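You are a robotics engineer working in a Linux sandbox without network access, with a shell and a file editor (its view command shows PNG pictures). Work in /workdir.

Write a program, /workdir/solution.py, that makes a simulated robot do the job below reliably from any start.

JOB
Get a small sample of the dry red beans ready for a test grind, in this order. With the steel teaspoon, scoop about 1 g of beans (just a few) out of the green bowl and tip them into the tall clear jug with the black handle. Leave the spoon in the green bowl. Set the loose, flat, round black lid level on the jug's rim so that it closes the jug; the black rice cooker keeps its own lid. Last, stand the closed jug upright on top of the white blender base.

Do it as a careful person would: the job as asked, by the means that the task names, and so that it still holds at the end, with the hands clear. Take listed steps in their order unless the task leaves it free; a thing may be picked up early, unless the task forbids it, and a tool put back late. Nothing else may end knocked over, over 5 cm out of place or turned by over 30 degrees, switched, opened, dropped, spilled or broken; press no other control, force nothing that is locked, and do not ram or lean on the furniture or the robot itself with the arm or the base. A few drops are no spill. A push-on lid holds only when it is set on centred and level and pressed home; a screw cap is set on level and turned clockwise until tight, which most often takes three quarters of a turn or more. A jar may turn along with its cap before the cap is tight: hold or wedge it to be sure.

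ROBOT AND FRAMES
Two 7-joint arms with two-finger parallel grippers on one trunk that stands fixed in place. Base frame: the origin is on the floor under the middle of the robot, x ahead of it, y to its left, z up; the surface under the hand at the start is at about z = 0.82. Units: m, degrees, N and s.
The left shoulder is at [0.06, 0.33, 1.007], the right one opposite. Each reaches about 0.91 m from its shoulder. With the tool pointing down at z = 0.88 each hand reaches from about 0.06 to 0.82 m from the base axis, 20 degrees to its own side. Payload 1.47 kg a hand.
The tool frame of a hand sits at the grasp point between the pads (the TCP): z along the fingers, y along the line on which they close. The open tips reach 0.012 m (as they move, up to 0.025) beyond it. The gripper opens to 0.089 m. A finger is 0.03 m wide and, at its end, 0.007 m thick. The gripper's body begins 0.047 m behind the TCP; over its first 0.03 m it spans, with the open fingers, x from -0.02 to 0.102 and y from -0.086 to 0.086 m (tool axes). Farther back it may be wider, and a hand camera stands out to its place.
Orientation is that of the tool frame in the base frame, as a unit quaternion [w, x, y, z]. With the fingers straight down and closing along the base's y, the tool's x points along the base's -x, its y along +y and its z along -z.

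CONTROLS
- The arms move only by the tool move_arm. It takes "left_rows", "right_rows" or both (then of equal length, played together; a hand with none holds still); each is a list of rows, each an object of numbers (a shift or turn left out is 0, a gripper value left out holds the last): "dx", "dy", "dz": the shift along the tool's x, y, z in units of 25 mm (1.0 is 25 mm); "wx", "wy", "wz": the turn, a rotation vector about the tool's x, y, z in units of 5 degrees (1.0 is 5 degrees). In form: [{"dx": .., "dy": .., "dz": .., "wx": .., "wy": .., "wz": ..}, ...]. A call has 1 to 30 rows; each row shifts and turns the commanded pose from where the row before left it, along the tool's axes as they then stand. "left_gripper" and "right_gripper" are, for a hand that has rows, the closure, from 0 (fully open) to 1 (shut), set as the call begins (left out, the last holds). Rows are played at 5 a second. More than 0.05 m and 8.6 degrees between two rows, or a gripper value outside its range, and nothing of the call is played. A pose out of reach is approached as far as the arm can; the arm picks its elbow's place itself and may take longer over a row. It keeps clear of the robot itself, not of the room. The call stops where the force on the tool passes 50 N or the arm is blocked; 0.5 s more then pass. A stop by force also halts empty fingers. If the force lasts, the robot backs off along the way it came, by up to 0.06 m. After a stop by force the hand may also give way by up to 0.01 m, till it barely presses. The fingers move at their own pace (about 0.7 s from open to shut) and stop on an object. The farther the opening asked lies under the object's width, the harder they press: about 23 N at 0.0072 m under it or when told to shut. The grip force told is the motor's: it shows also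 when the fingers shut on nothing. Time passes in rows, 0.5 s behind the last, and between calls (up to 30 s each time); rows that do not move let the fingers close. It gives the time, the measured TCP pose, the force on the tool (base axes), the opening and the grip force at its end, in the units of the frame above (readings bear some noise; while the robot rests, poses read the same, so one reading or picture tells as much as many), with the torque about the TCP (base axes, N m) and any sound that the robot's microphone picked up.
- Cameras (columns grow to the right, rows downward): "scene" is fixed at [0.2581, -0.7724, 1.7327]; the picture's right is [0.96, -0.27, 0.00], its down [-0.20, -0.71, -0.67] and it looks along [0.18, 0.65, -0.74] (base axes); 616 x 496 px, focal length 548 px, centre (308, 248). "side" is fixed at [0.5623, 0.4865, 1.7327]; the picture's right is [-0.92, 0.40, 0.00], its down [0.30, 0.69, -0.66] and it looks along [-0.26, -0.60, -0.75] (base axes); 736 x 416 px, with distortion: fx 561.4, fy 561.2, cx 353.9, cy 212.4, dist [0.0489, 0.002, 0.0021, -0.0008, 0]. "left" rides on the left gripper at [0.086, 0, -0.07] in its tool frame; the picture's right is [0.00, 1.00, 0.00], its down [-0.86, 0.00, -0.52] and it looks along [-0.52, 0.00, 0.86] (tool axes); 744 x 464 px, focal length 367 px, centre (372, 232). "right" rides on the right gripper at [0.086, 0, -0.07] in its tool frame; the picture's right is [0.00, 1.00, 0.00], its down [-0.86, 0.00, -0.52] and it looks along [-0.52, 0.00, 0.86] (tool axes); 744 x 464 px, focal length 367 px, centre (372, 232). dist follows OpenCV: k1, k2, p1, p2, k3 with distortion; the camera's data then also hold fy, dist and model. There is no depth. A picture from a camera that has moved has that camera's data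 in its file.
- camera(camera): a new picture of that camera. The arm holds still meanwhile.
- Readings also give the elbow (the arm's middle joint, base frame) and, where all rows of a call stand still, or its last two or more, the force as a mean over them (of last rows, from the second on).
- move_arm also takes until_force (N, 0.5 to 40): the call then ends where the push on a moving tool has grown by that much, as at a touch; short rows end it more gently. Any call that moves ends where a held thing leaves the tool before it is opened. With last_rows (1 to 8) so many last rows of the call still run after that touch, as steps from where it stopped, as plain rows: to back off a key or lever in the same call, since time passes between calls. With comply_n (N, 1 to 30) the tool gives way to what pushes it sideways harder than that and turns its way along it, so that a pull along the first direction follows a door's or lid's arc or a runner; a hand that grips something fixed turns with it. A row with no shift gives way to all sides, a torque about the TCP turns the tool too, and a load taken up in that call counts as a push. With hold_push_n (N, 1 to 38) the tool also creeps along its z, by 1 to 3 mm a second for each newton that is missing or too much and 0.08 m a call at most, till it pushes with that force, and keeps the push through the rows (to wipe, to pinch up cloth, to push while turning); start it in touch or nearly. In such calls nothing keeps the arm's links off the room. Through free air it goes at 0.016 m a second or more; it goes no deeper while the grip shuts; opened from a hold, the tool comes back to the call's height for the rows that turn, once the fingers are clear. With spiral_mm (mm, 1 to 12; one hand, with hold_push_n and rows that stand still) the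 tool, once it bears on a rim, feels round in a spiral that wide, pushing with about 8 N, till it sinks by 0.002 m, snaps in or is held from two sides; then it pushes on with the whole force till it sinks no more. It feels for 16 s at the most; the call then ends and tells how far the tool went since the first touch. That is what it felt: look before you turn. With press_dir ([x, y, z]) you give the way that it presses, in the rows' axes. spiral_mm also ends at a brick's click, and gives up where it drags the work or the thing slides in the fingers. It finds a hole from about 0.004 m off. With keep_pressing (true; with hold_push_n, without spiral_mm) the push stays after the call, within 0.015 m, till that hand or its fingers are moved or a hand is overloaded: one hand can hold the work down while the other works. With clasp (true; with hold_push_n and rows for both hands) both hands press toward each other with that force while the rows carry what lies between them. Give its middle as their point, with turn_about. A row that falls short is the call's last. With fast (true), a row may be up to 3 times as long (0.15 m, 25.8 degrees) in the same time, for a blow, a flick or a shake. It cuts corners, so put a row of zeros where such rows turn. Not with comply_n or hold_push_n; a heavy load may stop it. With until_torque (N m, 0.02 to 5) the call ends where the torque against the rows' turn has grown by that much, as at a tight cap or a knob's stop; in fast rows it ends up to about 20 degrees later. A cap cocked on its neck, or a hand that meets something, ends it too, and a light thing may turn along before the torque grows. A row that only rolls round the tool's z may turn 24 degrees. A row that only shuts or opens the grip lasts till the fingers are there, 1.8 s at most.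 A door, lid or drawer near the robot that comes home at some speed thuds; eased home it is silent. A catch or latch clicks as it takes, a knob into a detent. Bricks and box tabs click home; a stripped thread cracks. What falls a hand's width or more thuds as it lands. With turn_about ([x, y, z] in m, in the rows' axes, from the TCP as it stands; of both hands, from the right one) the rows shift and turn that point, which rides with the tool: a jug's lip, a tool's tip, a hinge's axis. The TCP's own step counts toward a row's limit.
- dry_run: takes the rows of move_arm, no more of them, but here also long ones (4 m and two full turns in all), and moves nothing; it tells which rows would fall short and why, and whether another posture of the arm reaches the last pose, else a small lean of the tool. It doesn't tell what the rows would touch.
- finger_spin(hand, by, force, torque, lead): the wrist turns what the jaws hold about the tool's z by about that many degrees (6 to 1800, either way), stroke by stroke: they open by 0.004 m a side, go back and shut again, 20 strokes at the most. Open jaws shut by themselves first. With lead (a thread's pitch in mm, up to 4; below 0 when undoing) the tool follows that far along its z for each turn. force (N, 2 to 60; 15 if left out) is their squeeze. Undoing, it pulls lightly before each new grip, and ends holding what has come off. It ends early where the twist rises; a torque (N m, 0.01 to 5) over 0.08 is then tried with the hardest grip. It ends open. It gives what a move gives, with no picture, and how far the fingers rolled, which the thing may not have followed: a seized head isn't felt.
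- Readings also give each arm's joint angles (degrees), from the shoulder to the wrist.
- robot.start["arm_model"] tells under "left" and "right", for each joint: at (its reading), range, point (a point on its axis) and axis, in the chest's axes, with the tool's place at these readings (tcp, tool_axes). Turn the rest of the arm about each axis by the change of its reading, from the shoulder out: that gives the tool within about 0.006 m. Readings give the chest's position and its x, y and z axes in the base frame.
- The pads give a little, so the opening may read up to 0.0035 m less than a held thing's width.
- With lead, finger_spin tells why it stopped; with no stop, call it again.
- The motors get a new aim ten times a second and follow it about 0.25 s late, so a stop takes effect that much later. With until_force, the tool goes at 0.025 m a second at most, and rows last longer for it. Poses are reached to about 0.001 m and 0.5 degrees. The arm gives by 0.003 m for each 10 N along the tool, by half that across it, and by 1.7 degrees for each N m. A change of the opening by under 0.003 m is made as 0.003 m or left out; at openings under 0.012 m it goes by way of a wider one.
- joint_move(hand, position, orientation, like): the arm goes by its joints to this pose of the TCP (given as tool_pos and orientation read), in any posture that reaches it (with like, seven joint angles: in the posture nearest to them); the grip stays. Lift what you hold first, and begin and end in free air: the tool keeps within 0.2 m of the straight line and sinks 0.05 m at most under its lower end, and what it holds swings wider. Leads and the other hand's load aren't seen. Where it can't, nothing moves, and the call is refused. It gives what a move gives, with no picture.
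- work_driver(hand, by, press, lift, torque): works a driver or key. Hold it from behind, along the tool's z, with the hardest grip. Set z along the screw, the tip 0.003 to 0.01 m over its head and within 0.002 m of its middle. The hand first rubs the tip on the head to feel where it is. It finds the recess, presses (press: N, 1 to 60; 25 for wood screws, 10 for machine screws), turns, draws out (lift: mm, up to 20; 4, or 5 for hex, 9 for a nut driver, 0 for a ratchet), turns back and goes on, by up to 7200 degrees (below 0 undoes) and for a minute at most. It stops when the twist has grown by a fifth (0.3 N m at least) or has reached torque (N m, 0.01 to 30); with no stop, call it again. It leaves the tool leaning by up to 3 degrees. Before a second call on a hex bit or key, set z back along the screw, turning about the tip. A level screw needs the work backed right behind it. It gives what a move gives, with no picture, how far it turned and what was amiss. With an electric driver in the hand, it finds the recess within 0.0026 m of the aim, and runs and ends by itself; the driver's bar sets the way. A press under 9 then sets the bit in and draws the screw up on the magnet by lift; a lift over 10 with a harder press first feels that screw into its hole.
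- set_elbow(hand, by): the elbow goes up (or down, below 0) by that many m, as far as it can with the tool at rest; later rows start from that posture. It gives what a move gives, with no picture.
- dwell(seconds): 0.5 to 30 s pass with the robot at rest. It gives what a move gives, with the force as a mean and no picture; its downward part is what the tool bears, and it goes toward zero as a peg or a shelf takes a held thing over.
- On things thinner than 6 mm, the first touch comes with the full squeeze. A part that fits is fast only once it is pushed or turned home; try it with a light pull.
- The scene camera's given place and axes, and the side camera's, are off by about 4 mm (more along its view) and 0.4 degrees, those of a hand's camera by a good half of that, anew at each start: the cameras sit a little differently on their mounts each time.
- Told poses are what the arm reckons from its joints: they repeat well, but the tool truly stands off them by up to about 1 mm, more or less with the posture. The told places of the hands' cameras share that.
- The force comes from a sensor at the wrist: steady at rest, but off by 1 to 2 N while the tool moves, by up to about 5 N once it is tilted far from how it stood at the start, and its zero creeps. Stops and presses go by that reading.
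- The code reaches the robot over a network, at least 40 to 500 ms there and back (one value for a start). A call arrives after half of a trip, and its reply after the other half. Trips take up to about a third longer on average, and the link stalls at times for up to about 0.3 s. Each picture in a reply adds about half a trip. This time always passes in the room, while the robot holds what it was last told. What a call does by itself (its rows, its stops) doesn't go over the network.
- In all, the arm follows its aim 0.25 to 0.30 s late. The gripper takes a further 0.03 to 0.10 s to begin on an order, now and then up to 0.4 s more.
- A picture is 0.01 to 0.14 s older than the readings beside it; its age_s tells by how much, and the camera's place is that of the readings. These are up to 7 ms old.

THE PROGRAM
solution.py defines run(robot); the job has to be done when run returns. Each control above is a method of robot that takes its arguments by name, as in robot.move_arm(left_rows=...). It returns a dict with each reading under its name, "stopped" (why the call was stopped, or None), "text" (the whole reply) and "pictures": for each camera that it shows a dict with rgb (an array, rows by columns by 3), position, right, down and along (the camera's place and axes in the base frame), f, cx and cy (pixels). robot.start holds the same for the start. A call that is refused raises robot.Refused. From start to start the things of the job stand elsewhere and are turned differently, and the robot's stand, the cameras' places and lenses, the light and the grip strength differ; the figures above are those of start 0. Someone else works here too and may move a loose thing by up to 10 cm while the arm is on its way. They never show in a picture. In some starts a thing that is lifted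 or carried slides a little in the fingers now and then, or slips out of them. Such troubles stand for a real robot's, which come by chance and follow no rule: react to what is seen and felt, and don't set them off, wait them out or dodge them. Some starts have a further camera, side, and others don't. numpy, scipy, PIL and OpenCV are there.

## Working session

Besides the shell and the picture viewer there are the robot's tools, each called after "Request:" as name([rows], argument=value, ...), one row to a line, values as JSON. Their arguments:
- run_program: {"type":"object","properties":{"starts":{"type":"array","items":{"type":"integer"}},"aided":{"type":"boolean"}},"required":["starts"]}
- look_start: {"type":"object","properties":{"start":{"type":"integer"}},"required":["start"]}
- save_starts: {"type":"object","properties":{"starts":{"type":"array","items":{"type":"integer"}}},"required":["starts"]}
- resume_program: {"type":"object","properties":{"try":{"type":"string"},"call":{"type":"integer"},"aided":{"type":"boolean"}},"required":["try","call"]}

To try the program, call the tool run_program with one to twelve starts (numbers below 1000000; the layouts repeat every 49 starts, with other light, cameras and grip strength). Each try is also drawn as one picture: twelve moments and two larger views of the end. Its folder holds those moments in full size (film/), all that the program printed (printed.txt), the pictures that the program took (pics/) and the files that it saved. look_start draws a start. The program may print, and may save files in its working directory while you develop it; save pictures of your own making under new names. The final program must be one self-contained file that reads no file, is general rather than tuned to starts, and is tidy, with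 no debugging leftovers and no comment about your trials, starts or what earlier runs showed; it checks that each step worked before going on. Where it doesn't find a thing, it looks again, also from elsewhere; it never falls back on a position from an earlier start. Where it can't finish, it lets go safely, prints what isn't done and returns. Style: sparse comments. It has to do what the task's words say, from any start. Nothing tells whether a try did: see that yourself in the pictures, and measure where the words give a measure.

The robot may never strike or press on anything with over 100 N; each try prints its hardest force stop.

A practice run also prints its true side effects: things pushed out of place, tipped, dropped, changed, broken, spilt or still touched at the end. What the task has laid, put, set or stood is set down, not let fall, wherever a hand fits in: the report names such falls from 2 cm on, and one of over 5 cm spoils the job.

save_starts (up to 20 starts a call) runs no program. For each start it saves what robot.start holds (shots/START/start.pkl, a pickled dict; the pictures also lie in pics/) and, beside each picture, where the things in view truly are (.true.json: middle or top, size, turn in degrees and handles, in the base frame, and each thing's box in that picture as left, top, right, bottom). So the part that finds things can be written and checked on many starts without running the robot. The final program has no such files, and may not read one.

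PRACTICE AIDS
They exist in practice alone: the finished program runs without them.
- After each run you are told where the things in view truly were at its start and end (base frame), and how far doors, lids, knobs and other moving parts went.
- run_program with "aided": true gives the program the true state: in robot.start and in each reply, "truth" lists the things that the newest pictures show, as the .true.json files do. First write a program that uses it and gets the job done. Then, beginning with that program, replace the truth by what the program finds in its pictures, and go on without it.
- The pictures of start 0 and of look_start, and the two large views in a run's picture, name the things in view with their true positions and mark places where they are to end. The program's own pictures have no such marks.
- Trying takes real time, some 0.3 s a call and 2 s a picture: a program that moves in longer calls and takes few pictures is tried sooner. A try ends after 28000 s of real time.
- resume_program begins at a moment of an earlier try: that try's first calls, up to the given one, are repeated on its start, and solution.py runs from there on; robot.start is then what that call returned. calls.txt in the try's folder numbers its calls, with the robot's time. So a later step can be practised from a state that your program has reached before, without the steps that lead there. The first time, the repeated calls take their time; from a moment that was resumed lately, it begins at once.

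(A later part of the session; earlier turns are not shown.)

```bash
cd /workdir; sed -n 790,830p runs/033_start1073/log.txt | cut -c1-330
```

```text
  [490] 864.3 joint l n=0  p=[0.4103, 0.0723, 1.1939] z=[0.05, 0.12, -0.99] w=0.0239/0.0 F=[0.0, 0.1, 0.2] T=[-0.01, -0.01, 0.0] q=[39, -1, 1, 81, -7, 103, -52] like_err=10  
  [491] 868.3 joint l n=0  p=[0.2719, 0.469, 1.2501] z=[0.21, -0.43, -0.88] w=0.0239/0.1 F=[0.0, 0.0, 0.2] T=[0.01, -0.01, 0.0] q=[-63, -25, 1, 96, 29, 124, 67] like_err=3  
  [492] 869.7 move_ l n=1 {'left_gripper': 0.0} p=[0.2719, 0.4691, 1.2501] z=[0.21, -0.43, -0.88] w=0.0888/0.0 F=[0.07, 0.16, 0.19] T=[0.0, -0.01, 0.0] q=[-63, -25, 1, 96, 29, 124, 67]  
  [493] 870.8 move_ r n=1 {'right_gripper': 0.1573033707865168} p=[0.2705, -0.4801, 1.2196] z=[0.1, 0.19, -0.98] w=0.0747/0.0 F=[-0.6, -0.5, 0.13] T=[0.09, -0.04, 0.02] q=[-19, -33, -16, 103, 4, 110, 87]  
  [494] 873.1 joint r n=0  p=[0.4118, -0.383, 1.0889] z=[-0.0, -0.0, -1.0] w=0.0747/0.0 F=[-0.3, 0.0, -0.1] T=[0.02, -0.02, 0.02] q=[-49, -29, 31, 119, 14, 86, 157] like_err=1  
  [495] camera right
   note lid [0.4137, -0.3799] 0 f=0.98 s=1.00 doubt=2.2 moved=4.0 err=[0.7, 0.1]
  [496] camera left
  [497] 878.0 move_ r n=10 {'until_force': 4} p=[0.4132, -0.38, 0.999] z=[0.0, -0.0, -1.0] w=0.0747/0.1 F=[-0.3, 0.1, 0.0] T=[0.01, -0.01, 0.02] q=[-48, -28, 34, 134, 16, 71, 157]  
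  [498] camera right
   note lid [0.4135, -0.3798] 0 f=1.00 s=1.00 doubt=1.8 moved=0.2 err=[0.5, 0.2]
  [499] camera left
  [500] 882.6 move_ r n=9 {'until_force': 4} p=[0.4133, -0.3797, 0.9177] z=[0.0, 0.0, -1.0] w=0.0747/0.1 F=[-0.2, 0.1, -0.2] T=[0.02, 0.0, 0.02] q=[-48, -23, 38, 144, 17, 56, 158]  
  [501] camera right
   note lid [0.4149, -0.3798] 0 f=0.98 s=0.97 doubt=1.5 moved=1.4 err=[1.9, 0.2]
  [502] camera left
  [503] 885.9 move_ r n=5 {'until_force': 4} p=[0.4151, -0.3795, 0.8682] z=[-0.0, -0.0, -1.0] w=0.0747/0.0 F=[-0.4, 0.1, 0.1] T=[0.01, -0.04, 0.03] q=[-49, -17, 41, 148, 15, 46, 160]  
  [504] 886.9 move_ r n=1 {'right_gripper': 1.0} p=[0.4154, -0.3797, 0.8682] z=[0.0, 0.0, -1.0] w=0.0508/0.0 F=[-1.22, -0.04, 1.95] T=[0.02, -0.01, 0.03] q=[-49, -17, 41, 148, 15, 46, 160]  stopped in row 1 (right hand): the force on the tool passed its limit at 50 N (the readings are from after the
  [505] camera right
   held lid f=1.00 s=0.00 shift=[1.4, 0.8, 1.7] turn=[-0.1, -0.9, -0.1] at=[0.4156, -0.3794, 0.821] ypr=[0.0, -0.8, -0.1] true=[0.413, -0.379, 0.839] -71.0 tilt=0 z=[0.82, 0.859]
  [506] 888.7 move_ r n=5  p=[0.4166, -0.3792, 0.8894] z=[0.0, 0.0, -1.0] w=0.0508/1.4 F=[-0.4, 0.1, -1.1] T=[0.0, -0.03, 0.02] q=[-48, -19, 40, 146, 16, 50, 159]  
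  [507] 891.1 move_ r n=9  p=[0.4155, -0.3793, 1.1132] z=[0.0, 0.0, -1.0] w=0.0508/1.0 F=[-0.1, -0.2, -1.2] T=[0.04, 0.03, 0.02] q=[-48, -27, 30, 115, 13, 89, 158]  
  [508] camera right
  [509] camera left
   held lid f=1.00 s=0.00 shift=[0.7, -0.0, 0.0] turn=[-0.0, -1.0, -0.1] at=[0.4156, -0.3793, 1.0653] ypr=[-0.0, -1.6, -0.2] true=[0.414, -0.379, 1.084] -72.0 tilt=1 z=[1.062, 1.105]
   best put the lid on the jug (270,) 0.52
  [510] 895.2 move_ r n=11  p=[0.4726, 0.0599, 1.1137] z=[-0.0, -0.03, -1.0] w=0.0508/1.1 F=[0.4, 0.6, -1.0] T=[-0.06, 0.07, 0.02] q=[8, 33, 60, 61, -30, 101, 149]  
  [511] camera right
  [512] camera left
   held lid f=0.85 s=0.00 shift=[1.2, -0.6, 0.4] turn=[-0.4, -0.2, -0.0] at=[0.4733, 0.0589, 1.0656] ypr=[89.6, -0.0, -0.3] true=[0.472, 0.058, 1.084] 18.0 tilt=1 z=[1.063, 1.104]
  [513] 897.8 move_ r n=5 {'until_force': 4} p=[0.4705, 0.0597, 1.0804] z=[-0.0, -0.03, -1.0] w=0.0508/2.0 F=[-0.2, 0.3, -0.9] T=[0.0, -0.01, 0.02] q=[3, 32, 64, 71, -30, 95, 150]  
  [514] 899.0 dwell r n=0 {'seconds': 0.6} p=[0.4705, 0.0597, 1.0806] z=[-0.0, -0.03, -1.0] w=0.0508/1.5 F=[-0.3, 0.21, -0.81] T=[0.01, -0.03, 0.02] q=[2, 32, 64, 71, -30, 95, 150]  
  [515] 902.0 move_ r n=20 {'until_force': 2} p=[0.4712, 0.0599, 1.0617] z=[-0.0, -0.03, -1.0] w=0.0508/1.7 F=[-0.3, 0.2, -0.6] T=[-0.01, -0.02, 0.02] q=[1, 32, 64, 75, -29, 91, 151]  stopped in row 12 (right hand): the force on the tool changed by as much as was asked; the commanded pose now 
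  [516] 903.1 dwell r n=0 {'seconds': 0.6} p=[0.4712, 0.06, 1.0618] z=[-0.0, -0.03, -1.0] w=0.0508/1.9 F=[-0.2, 0.21, -0.76] T=[-0.02, 0.0, 0.02] q=[1, 32, 64, 75, -29, 91, 151]  
  [517] 904.1 move_ r n=1  p=[0.4712, 0.0601, 1.0617] z=[-0.0, -0.03, -1.0] w=0.0508/1.3 F=[-0.1, 0.4, 1.5] T=[0.01, -0.04, 0.02] q=[1, 32, 64, 75, -29, 91, 151]  
  [518] 905.3 dwell r n=0 {'seconds': 0.6} p=[0.4712, 0.0601, 1.0616] z=[-0.0, -0.03, -1.0] w=0.0508/1.0 F=[-0.02, 0.56, 2.17] T=[0.03, -0.06, 0.03] q=[1, 32, 64, 75, -29, 91, 151]  
  [519] 906.1 move_ r n=1  p=[0.4712, 0.0601, 1.0616] z=[-0.0, -0.03, -1.0] w=0.0508/1.5 F=[0.0, 0.7, 2.6] T=[0.03, -0.04, 0.03] q=[1, 32, 64, 75, -29, 91, 151]  
  [520] 907.3 dwell r n=0 {'seconds': 0.6} p=[0.4712, 0.0601, 1.0616] z=[-0.0, -0.03, -1.0] w=0.0508/1.5 F=[-0.01, 0.7, 2.45] T=[0.02, -0.05, 0.04] q=[1, 32, 64, 75, -29, 91, 151]  
  [521] 908.2 move_ r n=1  p=[0.4712, 0.0601, 1.0616] z=[-0.0, -0.03, -1.0] w=0.0508/1.6 F=[-0.4, -0.2, 4.4] T=[0.04, -0.05, 0.04] q=[1, 32, 64, 75, -29, 91, 151]  
  [522] 909.3 dwell r n=0 {'seconds': 0.6} p=[0.4712, 0.0601, 1.0616] z=[-0.0, -0.03, -1.0] w=0.0508/1.8 F=[-0.36, -0.07, 4.29] T=[0.05, -0.04, 0.04] q=[1, 32, 64, 75, -29, 91, 151]  
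  [523] camera right
```

```bash
cd /workdir; cat src/h_hands.py; cat src/g_ways.py
```

```text
# ---------------------------------------------------------------- finding, taking and putting down

class Hands(Rig):
    """What all steps of the job share."""

    def __init__(self, robot):
        super().__init__(robot)
        self.setbacks, self.tried, self.views = 0, [], []
        self.pinched, self.slip, self.unseen = None, np.zeros(3), 0
        self.first_pictures = [self.picture(hand, robot.start["pictures"][hand]) for hand in HANDS]
        self.counter.measure_wall(self.first_pictures)

    def where(self, name):
        return self.counter.poses[name]

    def progress(self):
        self.setbacks, self.tried = 0, []

    def choose(self, options, rate, what, least=0.0):
        """The best option; one that keeps ending in setbacks gives way to the next."""
        option = best_of([(penalty + 0.25 * self.tried.count((what, option[:3])), option) for penalty, option in options], rate, what, least)
        if self.setbacks:
            self.tried.append((what, option[:3]))
        return option

    def rate(self, hand, legs):
        return best_posture(legs, self.joints(hand))[1]

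    def rate_from_here(self, hand, legs):
        room = min(planner.hand_clearance(poses) for planner, poses in legs) / 0.015
        return room if room <= 0 else min(room, follow_legs(legs, self.joints(hand)[None])[0])

    def survey(self):
        for hand in HANDS:
            self.park(hand)
        pictures = [self.picture(hand) for hand in HANDS]
        for hand, *both in zip(HANDS, self.first_pictures, pictures):
            offsets, found = zip(*map(camera_offset, both))
            self.offsets[hand] = np.average(offsets, 0, np.array(found) ** 4 + 1e-9) * (max(found) > 0.5)
            for picture in both:
                picture.correct(self.offsets[hand])
        for name in ("bowl", "jug", "lid", "base", "cooker", *MUGS, "spoon"):
            self.counter.discover(name, self.first_pictures + pictures)
        self.counter.missing |= {"bowl", "jug", "lid", "base", "spoon"} - self.counter.poses.keys()
        for picture in pictures:
            self.counter.update(picture)
        self.find_missing()

    def look_at(self, target, distances=(0.2, 0.1, 0.32)):
        """A closer look with a free hand, past the other arm and from a side not tried lately."""
        eye = lambda yaw, away: at(target + away * heading(yaw), 0.47)
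        legs = lambda hand, *side: [(self.planner(hand, ahead=not self.held), [viewpoint(eye(*side), target)])]
        busy_arm = self.arm_balls(self.holder, self.joints(self.holder)) if self.held else []

        def drawback(hand, spot):
            stale = sum(max(0.0, 0.5 - 2 * np.linalg.norm(spot - old)) for old in self.views[-5:])
            hidden = screened(target + box(*[(-0.05, 0.05)] * 3), spot, [], busy_arm).mean()
            return stale + hidden + 0.3 * np.linalg.norm(spot - self.pose(hand)[0])

        options = [(drawback(hand, eye(yaw, away)) + abs(away - distances[0]), (hand, yaw, away))
                   for hand in HANDS if hand != self.holder for yaw in YAWS for away in distances]
        hand, *side = self.choose(options, lambda hand, *side: self.rate(hand, legs(hand, *side)), "look closer", 0.4)
        self.views.append(eye(*side))
        if not self.held:
            self.park(other(hand))
        self.withdraw(hand)
        self.travel(hand, legs(hand, *side))
        picture = self.picture(hand)
        self.counter.update(picture)
        return picture

    def find_missing(self):
        """Look from one place after another until all is found again."""
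        counter = self.counter
        around = [at((counter.wall - back, y), 0) for back, y in ((0.45, 0.15), (0.45, -0.15), (0.25, 0.0), (0.35, 0.35), (0.35, -0.35))]
        for attempt in range(10):
            if not counter.missing:
                return
            name = min(counter.missing)
            if attempt < 2:
                picture = self.picture(HANDS[attempt])
                counter.update(picture)
            else:
                picture = self.look_at(self.where(name)[0] if name in counter.poses and attempt < 5 else around[attempt % 5])
            for name in sorted(counter.missing):
                counter.discover(name, [picture])
        if counter.missing:
            raise Trouble("cannot find the " + " and the ".join(sorted(counter.missing)))

    def check_way(self, hand, poses, touch, name=None, was=None):
        """Look, and make sure that the way is clear and that the thing aimed at is still about where it was."""
        picture = self.look(hand)
        if self.counter.missing:
            raise Trouble(f"the {min(self.counter.missing)} is not where it was")
        if name:
            p, r = self.where(name)
            if np.linalg.norm(p - was[0]) > 0.02 or (name in ("spoon", *JUGS) and angle_between(r, was[1]) > 10):
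                raise Trouble(f"the {name} has moved")
        if self.planner(hand, touch).hand_clearance([self.pose(hand)] + poses()) < -0.003:
            raise Trouble("something stands in the way")
        return picture

    def confirm(self, name):
        if name not in self.counter.sighted:
            self.counter.missing.add(name)
            raise Trouble(f"the {name} does not show")

    def close_in(self, hand, name, way, touch):
        """Follow a way toward a thing stage by stage, aiming anew after each look."""
        was = self.where(name)
        for stage in range(1, len(way())):
            if stage < 3:
                self.counter.sighted.clear()
            self.check_way(hand, lambda: way()[stage:], touch, name, was)
            if stage == len(way()) - 1:
                self.confirm(name)
            self.creep(hand, way()[stage])

    def lifting(self, name, height):
        """The way of a thing off where it stands, first edging away from neighbours that may overhang it."""
        p, r = pose = self.where(name)
        shifts = np.concatenate([reach * heading(np.arange(0, 360, 30)) for reach in (0, 0.02, 0.04)])
        column = np.concatenate([moved_balls(raised(pose, h), LOADS[name]) for h in np.arange(0.02, 0.22, 0.04)])
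        taller = [post for post in self.counter.posts_but(name) if post[4] > p[2] + 0.03]
        gaps = post_gap(column[:, :3] + shifts[:, None], column[:, 3], taller)
        p = p + shifts[np.argmax(np.minimum(gaps, 0.012) - 0.1 * np.linalg.norm(shifts, axis=1))]
        return [pose, raised(pose, 0.015), (p + 0.02 * UP, r), (at(p, max(height, p[2] - TABLE + 0.04)), r)]

    def take_hold(self, hand, name):
        """Shut the fingers on a thing; returns the picture of it in the hand."""
        self.grip(hand, 0)
        picture = self.picture(hand)
        self.holder, self.held, self.in_hand = hand, name, compose(inverse(picture.tool), self.counter.forget(name))
        if not self.holding_well():
            self.lose_hold()
            raise Trouble(f"the fingers missed the {name}")
        return picture

    def check_hold(self):
        if not self.holding_well():
            raise Trouble(f"the {self.held} is not in the fingers as it should be")

    def let_go(self):
        hand, name, pose = self.holder, self.held, self.held_pose()
        self.holder = self.held = self.pinched = None
        self.keep_level = False
        self.grip(hand, JAWS[name] + 0.004 * (name != "lid"))
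        return pose

    def lose_hold(self):
        name, (p, r) = self.held, self.let_go()
        on_base = name in JUGS and np.linalg.norm((p - self.where("base")[0])[:2]) < 0.05
        self.counter.expect(name, at(p, BASE_H * on_base), bearing(r[:, 0]), 0.1)
        self.counter.missing.add(name)

    def bring(self, poses, **options):
        self.go(self.holder, *gripping(self.in_hand, poses), **options)

    def see_held(self, picture=None):
        """Measure how the thing sits in the fingers."""
        if not self.holding():
            raise Trouble(f"the {self.held} has slipped out")
        picture = picture or self.picture(self.holder)
        if self.held == "spoon":
            slip = spoon_slip(picture, compose(picture.tool, self.pinched)) if self.pinched else None
            self.unseen = self.unseen + 1 if slip is None else 0
            if slip is not None:
                self.slip, self.in_hand = slip, compose(self.pinched, [part[0] for part in slipped(slip[None])])
                HELD(self, compose(picture.tool, self.in_hand), 1, 1)  #DEV
            return
        pose = compose(picture.tool, self.in_hand)
        if self.held == "lid":
            pose, found, _ = fit(EDGES["lid"], pose, [picture], (0.004, 0.002, 0.004, 0.03, 0.05, 0), (0.012, 0.008, 0.004, 0.002, 0.001), pivot=LID_H * UP)
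        else:
            pose, found = hanging_jug(self.held, pose, [picture, self.picture(other(self.holder))], functools.partial(self.counter.screens, self.held))
        HELD(self, pose, found, 0)  #DEV
        if found > 0.4:
            self.in_hand = compose(inverse(picture.tool), pose)

    def lower(self, force):
        """Lower what is held, giving way sideways, until what is under it pushes back with that force."""
        hand = self.holder
        free = self.feel(hand)
        self.touch(hand, -0.04 * UP, 2)
        for _ in range(25):
            push = self.feel(hand) - free
            if not self.holding():
                raise Trouble(f"the {self.held} has slipped out")
            if push[2] > force:
                return
            p, r = self.pose(hand)
            self.go(hand, (p + np.r_[np.clip(0.0003 * push[:2], -0.002, 0.002), -0.001], r))
        raise Trouble(f"the {self.held} met nothing to stand on")

    def release(self):
        """Open the fingers, give way to the thing if it leans on one, and back out; returns its pose."""
        hand, name = self.holder, self.held
        pose = self.let_go()
        for _ in range(6 if name in JUGS else 0):
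            p, r = self.pose(hand)
            push = r[:, 1] @ self.feel(hand) - self.empty_force[1]
            SAY('   push', round(push, 1))  #DEV
            if abs(push) < 1.2:
                break
            self.go(hand, (p + 0.003 * np.sign(push) * r[:, 1], r))
        self.go(hand, backed(self.pose(hand), 0.05), step=0.01)
        return pose

    def set_down(self, place, yaw):
        """From over a place, stand what is held on it and let go."""
        hand, name = self.holder, self.held
        for height in (0.03, 0.015):
            self.see_held()
            self.creep(hand, *gripping(self.in_hand, [(place + height * UP, attitude(yaw))]))
        self.lower(12 if name in JUGS else 1.5)
        p, r = self.release()
        self.counter.expect(name, np.r_[p[:2], place[2]], bearing(r[:, 0]), 0.02)
        self.counter.sighted.clear()
        self.look(hand)

    def carrying_legs(self, hand, load, start, place, height, turned):
        """With a load carried level from a pose to a place at a height, set down there and left."""
        (name, in_hand), jaws = load, JAWS[load[0]]
        over = gripping(in_hand, carrying(start, place, height, turned))
        seat = raised(over[-1], place[2] - TABLE - height)
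        under = ("table", "base") if place[2] > TABLE else ("table",)
        return [(self.planner(hand, (name, "table"), jaws, load, True), over), (self.planner(hand, (name, *under), jaws, load, True), [over[-1], seat]),
                (self.planner(hand, (name, "table"), jaws, (), True), [seat, backed(seat, 0.055)])]

    def put_aside(self, drawback=lambda pose: 0.0, suits=lambda pose: AMPLE):
        """Set what is held down on a free part of the counter that suits."""
        hand, name, now, counter = self.holder, self.held, self.held_pose(), self.counter
        yaw, size = bearing(now[1][:, 0]), 0.05 if name == "spoon" else 0.08
        spots = [now[0][:2]] + [(counter.wall - back, y) for back in (0.56, 0.5, 0.44, 0.38) for y in np.arange(-0.3, 0.35, 0.05)]
        heights = (max(now[0][2] - TABLE, 0.04), 0.12, 0.25) if self.keep_level else (JUG_H + 0.03,)
        laid = lambda x, y, turned: (at((x, y), 0), attitude(yaw + turned))
        options = [(0.3 * np.linalg.norm(now[0][:2] - (x, y)) + 3 * max(size + 0.07 - room, 0) + 2 * max(counter.wall - 0.48 - x, 0) + abs(turned) / 2000
                    + height / 2 + drawback(laid(x, y, turned)), (x, y, turned, height)) for x, y in spots if x > counter.wall - 0.58
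                   if (room := counter.room_at(at((x, y), 0.02))) > size for turned in range(-135, 181, 45) for height in heights]

        def legs(x, y, turned, height):
            return self.carrying_legs(hand, (name, self.in_hand), now, at((x, y), 0), height, turned)[not self.keep_level:]

        def rate(*how):
            score = (self.rate_from_here if self.keep_level else self.rate)(hand, legs(*how))
            return score if score <= 0 else min(score, suits(laid(*how[:3])))

        how = self.choose(options, rate, f"put the {name} down")
        place = laid(*how[:3])[0]
        self.park(other(hand), place + 0.15 * UP)
        if self.keep_level:
            self.go(hand, *legs(*how)[0][1][1:], step=0.015, degrees=3)
        else:
            self.travel(hand, legs(*how))
        self.check_way(hand, lambda: legs(*how)[-2][1], ("table",))
        self.set_down(place, yaw + how[2])
        self.withdraw(hand)
        self.look(hand)
        self.confirm(name)


# ---------------------------------------------------------------- ways of the hand and of what it holds

# The tip's way through the bowl: how far ahead of the middle, how high, and how much nearer the wall for a keen stroke.
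STROKE = [(-0.012, 0.02, 0), (0.0, 0.0065, 0), (0.02, 0.0065, 0), (0.033, 0.0075, 0), (0.04, 0.015, 0.003),
          (0.044, 0.024, 0.007), (0.046, 0.035, 0.01), (0.046, 0.05, 0.008), (0.045, 0.085, 0)]
YAWS = range(-180, 180, 30)
JUG_GRIPS = [(6, 0), (7, 10), (9, 20), (13, 30), (20, 43)]
TIPPINGS = [(yaw, *angles) for yaw in YAWS for angles in ((35, 85), (35, -85), (72, 0))]


def spoon_descent(spoon, lean, slant, along=0.002, around=0):
    """The way down to the grip on the handle; the camera is on the side of the spoon's bowl unless turned around."""
    p, r = spoon
    yaw = bearing(r[:, 0]) + around
    tool = pointing(yaw, lean)
    grip = p + along * r[:, 0] + 0.015 * abs(np.sin(np.radians(lean))) * UP - 0.025 * tool[:, 2]
    back = -np.tan(np.radians(slant)) * heading(yaw)
    return [(grip + h * UP + np.clip(h - 0.014, 0, 0.066) * back, tool) for h in (SAFE_HEIGHT - grip[2], 0.15, 0.08, 0.014, 0.0)]


def squared(in_hand):
    """The spoon as the pads leave it: midway between them and in line with them."""
    x, y = unit(in_hand[1][:, 0] * [1, 0, 1]), np.array([0, np.sign(in_hand[1][1, 1]), 0])
    r = np.c_[x, y, np.cross(x, y)]
    return (in_hand[0] + in_hand[1] @ SPOON_PINCH) * [1, 0, 1] - r @ SPOON_PINCH, r


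def spoon_at(centre, yaw, ahead, height, pitch=None):
    """The spoon with its tip ahead of a centre; without a pitch, as flat as the bowl's rim lets it."""
    if pitch is None:
        run, rise = ahead + 0.066, BOWL_H - height
        pitch = max(0.0, np.degrees(np.arctan2(rise, run) + np.arcsin(0.009 / np.hypot(rise, run))))
    r = attitude(yaw, pitch)
    return at(centre, height) + ahead * heading(yaw) - r @ SPOON_TIP, r


def into_bowl(bowl, yaw):
    return [spoon_at(bowl, yaw, -0.012, height, 46) for height in (0.22, 0.15, 0.08)]


def scoop(bowl, yaw, keen=0.0):
    """Through the beans and up the wall; then tilted back, so that beans at the tip roll into the hollow."""
    stroke = [spoon_at(bowl, yaw, ahead + keen * more, height) for ahead, height, more in STROKE]
    return stroke + [spoon_at(bowl, yaw, 0.04, 0.115, pitch) for pitch in (-22, -8)]


def spoon_over(centre, height, *angles):
    r = attitude(*angles)
    return at(centre, height) - r @ SPOON_HOLLOW, r


def tipping(centre, rim, yaw, pitch, roll):
    """From level over a vessel to tipped out in its mouth, and back."""
    low = rim + 0.025 * abs(np.sin(np.radians(roll)))
    level = spoon_over(centre, max(rim, BOWL_H) + 0.05, yaw, -8, 0)
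    return [level, spoon_over(centre, max(rim, BOWL_H) + 0.025, yaw, 0.3 * pitch, 0.3 * roll), spoon_over(centre, low + 0.005, yaw, pitch, roll), level]


def laying(bowl, yaw):
    return [spoon_at(bowl, yaw, -0.008, 0.02, 46), spoon_at(bowl, yaw, 0.005, 0.008, 45), spoon_at(bowl, yaw, 0.03, 0.008, 33)]


def lid_descent(lid, yaw, lean):
    """The way down to the grip on the knob, in line with the lid if that lies askew."""
    askew = Rotation.from_rotvec(np.cross(UP, lid[1][:, 2])).as_matrix()
    tool, slope = askew @ pointing(yaw, lean), np.sin(np.radians(lean))
    grip = lid[0] + askew @ ((0.0275 + 0.015 * abs(slope)) * UP + 0.015 * slope * heading(yaw)) - 0.0205 * tool[:, 2]
    top = max(SAFE_HEIGHT - grip[2], 0.07)
    return [(grip + h * askew[:, 2], tool) for h in (top, min(0.13, top - 0.01), 0.05, 0.0)]


def jug_descent(jug, side, swing, dip):
    """The way to the handle's upright bar: from the side, one finger through the loop and close under its top."""
    p, r = jug
    tool = pointing(bearing(r[:, 0]) + side * (90 + swing), 90 - dip)
    drop = (0.015 + 0.009 * abs(tool[2, 2])) / np.cos(np.radians(dip))
    grip = p + r @ HANDLE_TOP - drop * UP - 0.004 * tool[:, 2], tool
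    near = backed(grip, 0.055)
    return [raised(near, max(SAFE_HEIGHT + 0.02 - near[0][2], 0.04)), near, grip]


def carrying(start, goal, height, turned):
    """A thing lifted from where it is and brought level over a place, its foot at that height."""
    yaw = bearing(start[1][:, 0])
    return [start, (at(start[0], height), attitude(yaw)), (at(goal, height), attitude(yaw + turned))]


def gripping(in_hand, poses):
    """The tool's poses that put a held thing in these poses."""
    return [compose(pose, inverse(in_hand)) for pose in poses]
```

```bash
cd /workdir; sed -n 500,508p runs/033_start1073/calls.txt | cut -c1-400; cat src/f_rig.py; grep -n -E "LID|KNOB|JAWS" src/a_geom.py src/b_plan.py | head -20
```

```text
500 882.6 s move_arm
501 882.7 s camera
502 882.9 s camera
503 885.9 s move_arm
504 886.9 s move_arm
505 887.0 s camera
506 888.7 s move_arm
507 891.1 s move_arm
508 891.2 s camera
# ---------------------------------------------------------------- the robot

def ring_of_balls(radius, height, size, count):
    return [[*(radius * out[:2]), height, size] for out in heading(np.arange(count) * 360.0 / count)]


JUG_BALLS = ring_of_balls(0.038, 0.013, 0.013, 10) + [(0, 0, 0.06, 0.056), (0, 0, 0.11, 0.064), (0, 0, 0.16, 0.07)]
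LOADS = {"spoon": [(0.057, 0, 0.007, 0.011), (0.041, 0, 0.008, 0.014), (0.02, 0, 0.011, 0.005), (-0.03, 0, 0.005, 0.006), (-0.062, 0, 0.003, 0.006)],
         "lid": ring_of_balls(0.061, 0.013, 0.013, 20) + ring_of_balls(0.037, 0.016, 0.016, 10),
         **dict.fromkeys(JUGS, JUG_BALLS + ring_of_balls(0.058, JUG_H, 0.017, 14))}
WIDTHS = {"spoon": (0.0045, 0.0105), "lid": (0.046, 0.056), **dict.fromkeys(JUGS, (0.012, 0.028))}
JAWS = {"spoon": 0.02, "lid": 0.075, **dict.fromkeys(JUGS, 0.032)}


def other(hand):
    return HANDS[hand == "left"]


class Rig:
    """The robot's controls, its last readings and what it knows of the counter."""

    def __init__(self, robot):
        self.robot, self.state = robot, robot.start
        chest = np.array(robot.start["chest position"])
        self.chains = {hand: Chain(robot.start["arm_model"][hand], chest) for hand in HANDS}
        self.counter = Counter()
        self.offsets = {hand: np.zeros(3) for hand in HANDS}
        self.parked = {}
        self.holder = self.held = self.in_hand = None
        self.keep_level, self.empty_force = False, np.zeros(3)

    def call(self, control, **arguments):
        try:
            reply = getattr(self.robot, control)(**arguments)
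        except self.robot.Refused as why:
            raise Trouble(f"{control} was refused ({why})") from None
        if "left_tool_pos" in reply:
            self.state = reply
        LOG(self, control, arguments, reply)  #DEV
        return reply

    def pose(self, hand):
        w, x, y, z = self.state[hand + "_orientation"]
        return np.array(self.state[hand + "_tool_pos"]), Rotation.from_quat([x, y, z, w]).as_matrix()

    def joints(self, hand):
        return np.radians(self.state[hand + "_joint angles"])

    def opening(self, hand):
        return self.state[hand + "_gripper_width"]

    def arm_balls(self, hand, q):
        centres, radii, tcp, rot = self.chains[hand].balls(q[None])
        return np.r_[np.c_[centres[0], radii], moved_balls((tcp[0], rot[0]), hand_balls(self.opening(hand)))]

    def picture(self, hand, data=None):
        balls = {"arm": self.arm_balls(other(hand), self.joints(other(hand)))}
        if self.held:
            balls[self.held] = moved_balls(self.held_pose(), LOADS[self.held])
        data = data or self.call("camera", camera=hand)["pictures"][hand]
        return Picture(data, self.opening(hand), self.offsets[hand], balls)

    def look(self, hand):
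        """Bring the counter up to date from both hands' cameras; returns this hand's picture."""
        picture = self.picture(hand)
        self.counter.update(picture)
        self.counter.update(self.picture(other(hand)))
        return picture

    def held_pose(self):
        return compose(self.pose(self.holder), self.in_hand)

    def holding(self):
        return self.opening(self.holder) > 0.0015

    def holding_well(self):
        least, most = WIDTHS[self.held]
        return least < self.opening(self.holder) < most

    def planner(self, hand, touch=(), opening=None, load=None, ahead=False):
        """Load is a thing's name and pose in the hand; ahead reckons with the other arm as parked."""
        if load is None and hand == self.holder:
            load = self.held, self.in_hand
        balls = moved_balls(load[1], LOADS[load[0]]) if load else np.zeros((0, 4))
        rest = self.arm_balls(other(hand), self.parked[other(hand)] if ahead else self.joints(other(hand)))
        if other(hand) == self.holder and not ahead:
            rest = np.r_[rest, moved_balls(self.held_pose(), LOADS[self.held])]
        return Planner(self.chains[hand], self.counter, rest, self.opening(hand) if opening is None else opening, balls, touch)

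    def move(self, hand, poses, step=0.04, degrees=8.0, **options):
        """Follow poses by rows; returns why it stopped, if it did."""
        poses = subdivide([self.pose(hand)] + list(poses), step, degrees)
        rows = []
        for (p0, r0), (p1, r1) in zip(poses, poses[1:]):
            values = np.r_[r0.T @ (p1 - p0) / 0.025, Rotation.from_matrix(r0.T @ r1).as_rotvec(degrees=True) / 5]
            rows.append(dict(zip(("dx", "dy", "dz", "wx", "wy", "wz"), values.tolist())))
        for part in np.array_split(np.arange(len(rows)), (len(rows) + 29) // 30):
            stopped = self.call("move_arm", **{hand + "_rows": [rows[i] for i in part]}, **options)["stopped"]
            (p, r), goal = self.pose(hand), poses[part[-1] + 1]
            if stopped or np.linalg.norm(p - goal[0]) > 0.012 or angle_between(r, goal[1]) > 4:
                return stopped or "out of reach"
        return None

    def go(self, hand, *poses, **options):
        stopped = self.move(hand, poses, **options)
        if stopped:
            raise Trouble(f"the {hand} hand did not get where it should ({stopped})")

    def creep(self, hand, *poses):
        self.go(hand, *poses, step=0.01, degrees=4, until_force=4)

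    def touch(self, hand, shift, force, step=0.002):
        """Move straight until something is felt; returns whether it was."""
        p, r = self.pose(hand)
        return bool(self.move(hand, [(p + shift, r)], step=step, until_force=force))

    def grip(self, hand, opening):
        closure = float(np.clip(1 - opening / 0.089, 0, 1))
        self.call("move_arm", **{hand + "_rows": [{"dx": 0.0}], hand + "_gripper": closure})
        return self.opening(hand)

    def feel(self, hand):
        """The steady force on the tool."""
        return np.array(self.call("dwell", seconds=0.6)[hand + "_mean force"])

    def swing(self, hand, q):
        """Go by the joints toward a posture. If the robot will not, go half of that way by rows where it is clear, and return False."""
        now = self.joints(hand)
        way = self.chains[hand].path([now, q])
        x, y, z, w = Rotation.from_matrix(way[-1][1]).as_quat().tolist()
        try:
            reply = self.call("joint_move", hand=hand, position=way[-1][0].tolist(), orientation=[w, x, y, z], like=np.degrees(q).tolist())
        except Trouble:
            SAY('   refused', np.degrees(q).round())  #DEV
            half = way[:len(way) // 2 + 1]
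            if np.linalg.norm(half[-1][0] - half[0][0]) > 0.02 and self.planner(hand).follow(now[None], half)[1][0] > 0.4:
                self.go(hand, *half[1:])
            return False
        if reply["stopped"]:
            raise Trouble(f"the {hand} arm was stopped ({reply['stopped']})")
        return True

    def by_rows(self, hand, way, legs, score):
        """Follow a way if it is clear and leaves the arm about as fit for the legs as that score; returns whether it did."""
        free, now = self.planner(hand), self.joints(hand)[None]
        if free.hand_clearance(way) < min(0.03, free.hand_clearance(way[:1]), free.hand_clearance(way[-1:])) - 0.008 * (len(way) > 2) - 0.002:
            return False
        there, worst = free.follow(now, way)
        if worst[0] < min(0.5, score - 0.1, free.arm_score(now)[0] - 0.05) or follow_legs(legs, there)[0] < min(0.5, 0.7 * score):
            return False
        self.go(hand, *way[1:], step=0.048, degrees=8.4)
        return True

    def travel(self, hand, legs):
        """Bring the hand through free air to the first pose of the legs, in a posture from which it can follow them."""
        refused, spoilt = [], []
        for _ in range(8):
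            now = self.joints(hand)
            goal, score = best_posture(legs, now, spoilt)
            if score <= 0:
                raise Trouble(f"the {hand} arm finds no clear posture")
            if self.by_rows(hand, [self.pose(hand), legs[0][1][0]], legs, score):
                return
            laden = hand == self.holder  # with a load, a move by the joints may arch upward of its own accord
            route = functools.partial(self.planner(hand).route, now, goal, refused)
            way = None if laden and self.keep_level else (laden and route(0.08)) or route()
            if way is None:
                raise Trouble(f"the {hand} arm finds no clear way")
            if laden and self.by_rows(hand, self.chains[hand].path([now] + way), legs, score):
                return
            for q in way:
                if not self.swing(hand, q) or (q is not goal and np.abs(self.joints(hand) - q).max() > 0.25):
                    refused.append(q)
                    break
                refused = []
            else:
                if follow_legs(legs, self.joints(hand)[None])[0] >= min(0.3, 0.5 * score):
                    return
                spoilt.append(goal)
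        raise Trouble(f"the {hand} arm did not take the posture asked")

    def withdraw(self, hand):
        """Lift the hand out from among the things, by the freest way."""
        p, r = self.pose(hand)
        planner, now = self.planner(hand, ("table",)), self.joints(hand)[None]
        if p[2] > SAFE_HEIGHT - 0.015 and planner.hand_clearance([(p, r)]) > 0.02:
            return
        asides = [0.02 * UP, -0.04 * r[:, 2], -0.09 * r[:, 2]] + [0.05 * out + 0.02 * UP for out in heading(np.arange(0, 360, 45))]
        ways = [[(q, r), (np.r_[q[:2], max(SAFE_HEIGHT, q[2] + 0.01)], r)] for q in p + np.array(asides)]

        def freedom(way):
            poses = subdivide([(p, r)] + way, 0.01, 8)
            gaps = planner.hand_gap(np.array([q for q, _ in poses]), np.array([r] * len(poses)))
            return np.minimum(gaps - 0.015, 0).sum() + 0.1 * min(planner.follow(now, [(p, r)] + way)[1][0], 0.3)

        self.go(hand, *max(ways, key=freedom), step=0.015, until_force=8)

    def park(self, hand, watched=None):
        """Wait at the side, watching a point or else the middle of the counter."""
        side = 1 if hand == "left" else -1
        pose = viewpoint(np.array([0.224, 0.567 * side, 1.27]), np.array([0.422, 0.194 * side, TABLE]) if watched is None else watched)
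        p, r = self.pose(hand)
        if np.linalg.norm(p - pose[0]) > 0.02 or angle_between(r, pose[1]) > 8:
            self.withdraw(hand)
            self.travel(hand, [(self.planner(hand), [pose])])
        if hand != self.holder and self.opening(hand) < 0.08:
            self.grip(hand, 0.089)
        if watched is None:
            self.parked[hand] = self.joints(hand)


src/a_geom.py:27:LID_R, LID_H, KNOB_R, LID_SEAT = 0.0733, 0.039, 0.026, 0.193
src/a_geom.py:28:LID_SHAPE = [(0.0625, 0.0), (LID_R, 0.013), (LID_R, 0.0205), (KNOB_R, LID_H)]
```

```bash
cd /workdir; grep -l "passed its limit" runs/*/log.txt; grep -h -B1 -A2 "passed its limit" runs/02[0-9]*/log.txt runs/03*/log.txt | cut -c1-260; grep -h "'\(left\|right\)_gripper': 1" runs/03[13]*/log.txt | grep -o "w=0.0[45][0-9]*/[0-9.]* F=[^T]*" 
```

```text
runs/007_start50/log.txt
runs/009_start0/log.txt
runs/018_start7/log.txt
runs/025_start7/log.txt
runs/033_start1073/log.txt
   best put the jug down (np.float64(0.40703059644971157), np.float64(-0.0002381987761547466), 0, 0.12) 0.45
  [231] 391.0 joint r n=0  p=[0.4768, -0.0973, 1.0399] z=[-0.38, -0.23, -0.9] w=0.0882/0.1 F=[10.8, -4.8, -0.8] T=[0.16, 0.29, -1.08] q=[5, 29, 36, 70, -13, 112, 16] like_err=13  stopped (left hand): the force on the tool passed its limit at 60 N (the readings
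TROUBLE the right arm was stopped (stopped (left hand): the force on the tool passed its limit at 60 N (the readings are from after the stop); the commanded pose is now the measured one)
STEP leaving the spoon in the bowl 5
  [232] 392.8 dwell r n=0 {'seconds': 0.6} p=[0.4818, -0.0556, 1.0432] z=[-0.28, -0.2, -0.94] w=0.0847/0.0 F=[0.46, -0.01, -0.88] T=[-0.05, 0.11, -0.04] q=[6, 30, 40, 69, -16, 108, 16]  
--
  [503] 885.9 move_ r n=5 {'until_force': 4} p=[0.4151, -0.3795, 0.8682] z=[-0.0, -0.0, -1.0] w=0.0747/0.0 F=[-0.4, 0.1, 0.1] T=[0.01, -0.04, 0.03] q=[-49, -17, 41, 148, 15, 46, 160]  
  [504] 886.9 move_ r n=1 {'right_gripper': 1.0} p=[0.4154, -0.3797, 0.8682] z=[0.0, 0.0, -1.0] w=0.0508/0.0 F=[-1.22, -0.04, 1.95] T=[0.02, -0.01, 0.03] q=[-49, -17, 41, 148, 15, 46, 160]  stopped in row 1 (right hand): the force on the tool passed its limit 
  [505] camera right
   held lid f=1.00 s=0.00 shift=[1.4, 0.8, 1.7] turn=[-0.1, -0.9, -0.1] at=[0.4156, -0.3794, 0.821] ypr=[0.0, -0.8, -0.1] true=[0.413, -0.379, 0.839] -71.0 tilt=0 z=[0.82, 0.859]
w=0.0508/28.0 F=[0.37, 0.49, 0.82] 
w=0.0521/24.8 F=[-0.74, -0.36, 0.13] 
w=0.0507/25.1 F=[0.25, -0.26, -0.22] 
w=0.0516/27.9 F=[-0.33, 0.38, 1.44] 
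w=0.0508/22.3 F=[0.17, -0.15, 0.1] 
w=0.0503/27.3 F=[-0.06, -0.31, 1.73] 
w=0.0519/20.8 F=[0.18, -0.62, 1.83] 
w=0.0507/27.2 F=[-0.41, -0.13, 0.13] 
w=0.0517/27.0 F=[0.6, -0.53, -0.24] 
w=0.0515/27.6 F=[0.3, 0.0, 0.44] 
w=0.0519/25.2 F=[-0.03, -0.33, 1.96] 
w=0.0518/26.5 F=[0.2, 0.13, 0.36] 
w=0.0517/20.1 F=[-0.3, 0.02, -0.11] 
w=0.052/27.6 F=[0.2, -0.25, 0.57] 
w=0.052/27.6 F=[0.36, -0.05, -0.12] 
w=0.0521/23.3 F=[0.15, 0.04, 0.53] 
w=0.0519/21.2 F=[-0.26, 0.45, -0.01] 
w=0.0522/25.4 F=[0.6, 0.26, -0.76] 
w=0.0508/0.0 F=[-1.22, -0.04, 1.95] 
w=0.0517/26.0 F=[-0.86, 0.0, 0.27] 
w=0.0511/28.0 F=[0.3, -0.62, -0.45] 
w=0.0511/27.8 F=[0.26, -0.23, 0.64] 
w=0.052/20.0 F=[0.25, 0.08, -0.55] 
```

```bash
cd /workdir; grep -n -E "^  \[(19[5-9]|2[0-3][0-9])\]|held|note|push" runs/033_start1077/log.txt | awk -F: '$1>0' | sed -n '/\[195\]/,$p' | cut -c1-260 | sed -e 's/ q=\[[^]]*\]//'
```

```text
315:  [195] 363.8 dwell l n=0 {'seconds': 0.6} p=[0.5227, -0.2827, 1.1089] z=[0.14, -0.99, -0.08] w=0.0196/20.2 F=[-2.3, -0.28, 0.82] T=[0.03, 0.59, -0.18]  
316:  [196] 364.9 move_ l n=1  p=[0.522, -0.2832, 1.1083] z=[0.14, -0.99, -0.08] w=0.0196/20.2 F=[-2.8, 0.0, 0.9] T=[-0.03, 0.54, -0.13]  
317:  [197] 366.4 dwell l n=0 {'seconds': 0.6} p=[0.5219, -0.2829, 1.1082] z=[0.14, -0.99, -0.08] w=0.0196/19.9 F=[-2.24, -0.24, 0.86] T=[0.05, 0.58, -0.14]  
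318:  [198] 367.5 move_ l n=1  p=[0.5204, -0.2834, 1.1074] z=[0.14, -0.99, -0.08] w=0.0191/19.9 F=[-2.4, -0.5, 1.4] T=[0.05, 0.56, -0.17]  
319:  [199] 369.0 dwell l n=0 {'seconds': 0.6} p=[0.5204, -0.2834, 1.1074] z=[0.14, -0.99, -0.08] w=0.0191/20.0 F=[-2.49, -0.47, 1.46] T=[0.04, 0.55, -0.17]  
320:  [200] 370.1 move_ l n=1  p=[0.5202, -0.2835, 1.1072] z=[0.14, -0.99, -0.08] w=0.0191/19.7 F=[-2.9, -0.2, 1.8] T=[0.04, 0.55, -0.15]  
321:  [201] 371.6 dwell l n=0 {'seconds': 0.6} p=[0.5202, -0.2837, 1.107] z=[0.14, -0.99, -0.08] w=0.0189/19.8 F=[-2.73, -0.34, 1.89] T=[0.02, 0.54, -0.15]  
322:  [202] 372.8 move_ l n=1  p=[0.5191, -0.2836, 1.1062] z=[0.14, -0.99, -0.08] w=0.0189/19.7 F=[-2.3, -1.0, 2.1] T=[0.11, 0.52, -0.19]  
323:  [203] 374.3 dwell l n=0 {'seconds': 0.6} p=[0.519, -0.2836, 1.1061] z=[0.14, -0.99, -0.08] w=0.0189/19.5 F=[-2.21, -0.96, 1.83] T=[0.07, 0.51, -0.2]  
324:  [204] 375.4 move_ l n=1  p=[0.5173, -0.2835, 1.1051] z=[0.14, -0.99, -0.08] w=0.0184/20.0 F=[-2.3, -0.8, 2.5] T=[0.03, 0.46, -0.25]  
325:  [205] 376.9 dwell l n=0 {'seconds': 0.6} p=[0.5174, -0.2834, 1.105] z=[0.14, -0.99, -0.08] w=0.0184/19.8 F=[-2.33, -0.69, 2.38] T=[0.07, 0.47, -0.23]  
326:  [206] 378.0 move_ l n=1  p=[0.5168, -0.2839, 1.1046] z=[0.14, -0.99, -0.08] w=0.0184/19.8 F=[-2.5, -0.5, 2.7] T=[0.06, 0.45, -0.21]  
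327:  [207] 379.6 dwell l n=0 {'seconds': 0.6} p=[0.5167, -0.2844, 1.1042] z=[0.14, -0.99, -0.08] w=0.0179/19.8 F=[-2.54, -0.71, 2.74] T=[0.06, 0.45, -0.22]  
328:  [208] 380.7 move_ l n=1  p=[0.5163, -0.2845, 1.1038] z=[0.14, -0.99, -0.08] w=0.0179/19.9 F=[-2.7, -0.9, 3.1] T=[0.08, 0.46, -0.21]  
329:  [209] 382.2 dwell l n=0 {'seconds': 0.6} p=[0.5163, -0.2844, 1.1037] z=[0.14, -0.99, -0.08] w=0.0179/19.6 F=[-2.68, -0.8, 3.06] T=[0.05, 0.46, -0.25]  
330:  [210] 383.3 move_ l n=1  p=[0.5155, -0.2843, 1.1031] z=[0.14, -0.99, -0.08] w=0.0179/19.7 F=[-1.7, -0.9, 2.8] T=[0.05, 0.32, -0.22]  
331:  [211] 384.8 dwell l n=0 {'seconds': 0.6} p=[0.5157, -0.2841, 1.1031] z=[0.14, -0.99, -0.08] w=0.0179/19.9 F=[-2.24, -0.83, 3.36] T=[0.04, 0.35, -0.23]  
332:  [212] 385.9 move_ l n=1  p=[0.515, -0.2841, 1.1027] z=[0.14, -0.99, -0.08] w=0.0179/19.8 F=[-1.5, -1.3, 3.7] T=[0.07, 0.24, -0.23]  
333:  [213] 387.4 dwell l n=0 {'seconds': 0.6} p=[0.515, -0.2841, 1.1026] z=[0.14, -0.99, -0.08] w=0.0179/20.4 F=[-1.65, -1.04, 3.6] T=[0.05, 0.25, -0.2]  
334:  [214] 388.5 move_ l n=1  p=[0.5145, -0.2842, 1.1023] z=[0.14, -0.99, -0.08] w=0.0179/20.0 F=[-1.9, -0.8, 4.6] T=[0.07, 0.16, -0.18]  
335:  [215] 390.1 dwell l n=0 {'seconds': 0.6} p=[0.5148, -0.2844, 1.1024] z=[0.14, -0.99, -0.08] w=0.0177/19.6 F=[-1.81, -0.66, 4.11] T=[0.11, 0.2, -0.17]  
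336:  [216] 393.1 move_ l n=1 {'left_gripper': 0.595505617977528} p=[0.5134, -0.284, 1.1005] z=[0.14, -0.99, -0.09] w=0.0368/0.4 F=[1.17, -0.45, 0.55] T=[0.1, 0.07, -0.11]  
337:  [217] 394.6 dwell l n=0 {'seconds': 0.6} p=[0.5138, -0.2839, 1.1007] z=[0.14, -0.99, -0.09] w=0.0368/0.0 F=[1.84, -0.4, 0.11] T=[0.11, 0.08, -0.13]  
338:   push -1.4
339:  [218] 395.7 move_ l n=1  p=[0.5183, -0.2832, 1.0953] z=[0.14, -0.99, -0.09] w=0.0368/0.1 F=[1.4, -0.2, 1.6] T=[0.17, 0.07, -0.13]  
340:  [219] 397.2 dwell l n=0 {'seconds': 0.6} p=[0.5182, -0.2833, 1.0949] z=[0.14, -0.99, -0.09] w=0.0368/1.0 F=[1.55, -0.42, 1.11] T=[0.13, 0.08, -0.1]  
341:   push -1.3
342:  [220] 398.3 move_ l n=1  p=[0.5215, -0.2827, 1.0964] z=[0.14, -0.99, -0.09] w=0.0368/0.9 F=[1.8, -0.6, 1.1] T=[0.14, 0.08, -0.12]  
343:  [221] 399.9 dwell l n=0 {'seconds': 0.6} p=[0.5212, -0.2828, 1.0962] z=[0.14, -0.99, -0.09] w=0.0368/1.0 F=[1.74, -0.54, 1.38] T=[0.14, 0.07, -0.15]  
344:   push -1.5
345:  [222] 401.0 move_ l n=1  p=[0.5248, -0.2823, 1.097] z=[0.14, -0.99, -0.09] w=0.0368/0.6 F=[1.9, -0.6, 1.3] T=[0.08, 0.07, -0.14]  
346:  [223] 402.5 dwell l n=0 {'seconds': 0.6} p=[0.5248, -0.2822, 1.0966] z=[0.14, -0.99, -0.09] w=0.0368/1.1 F=[1.84, -0.52, 1.17] T=[0.11, 0.07, -0.1]  
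347:   push -1.6
348:  [224] 404.4 move_ l n=1  p=[0.5275, -0.2818, 1.0986] z=[0.14, -0.99, -0.09] w=0.0363/0.1 F=[0.4, -0.3, 0.0] T=[0.09, 0.06, -0.15]  
349:  [225] 405.9 dwell l n=0 {'seconds': 0.6} p=[0.5274, -0.2818, 1.0985] z=[0.14, -0.99, -0.09] w=0.0363/0.0 F=[0.49, -0.38, 0.04] T=[0.1, 0.06, -0.18]  
350:   push -0.1
351:  [226] 408.6 move_ l n=5  p=[0.5202, -0.2334, 1.1022] z=[0.14, -0.99, -0.09] w=0.0363/0.0 F=[0.3, -0.6, 0.2] T=[0.12, 0.05, -0.15]  
352:  [227] camera left
353:   note closed jug [0.6412, -0.286] -179 f=0.96 s=0.54 doubt=3.0 moved=15.1 err=[-0.7, -2.7],-2.7
354:  [228] camera right
355:  [229] 413.5 joint l n=0  p=[0.2887, -0.0911, 1.2216] z=[-0.44, -0.64, -0.63] w=0.0363/0.1 F=[1.1, -0.1, 0.1] T=[0.09, 0.12, -0.17] like_err=3  
356:  [230] 416.7 joint l n=0  p=[0.2698, 0.4797, 1.2199] z=[0.1, -0.18, -0.98] w=0.0363/0.2 F=[0.4, -0.1, -0.2] T=[0.03, 0.05, -0.02] like_err=0  
357:  [231] 418.2 move_ l n=1 {'left_gripper': 0.0} p=[0.2702, 0.479, 1.2197] z=[0.1, -0.19, -0.98] w=0.0888/0.0 F=[0.46, -0.25, -0.13] T=[0.06, 0.08, -0.02]  
358:  [232] camera left
359:  [233] camera right
361:  [234] 422.6 move_ r n=5  p=[0.2722, -0.481, 1.2179] z=[0.1, 0.19, -0.98] w=0.0888/0.0 F=[0.2, 0.3, -0.7] T=[-0.03, 0.0, 0.01]  
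```

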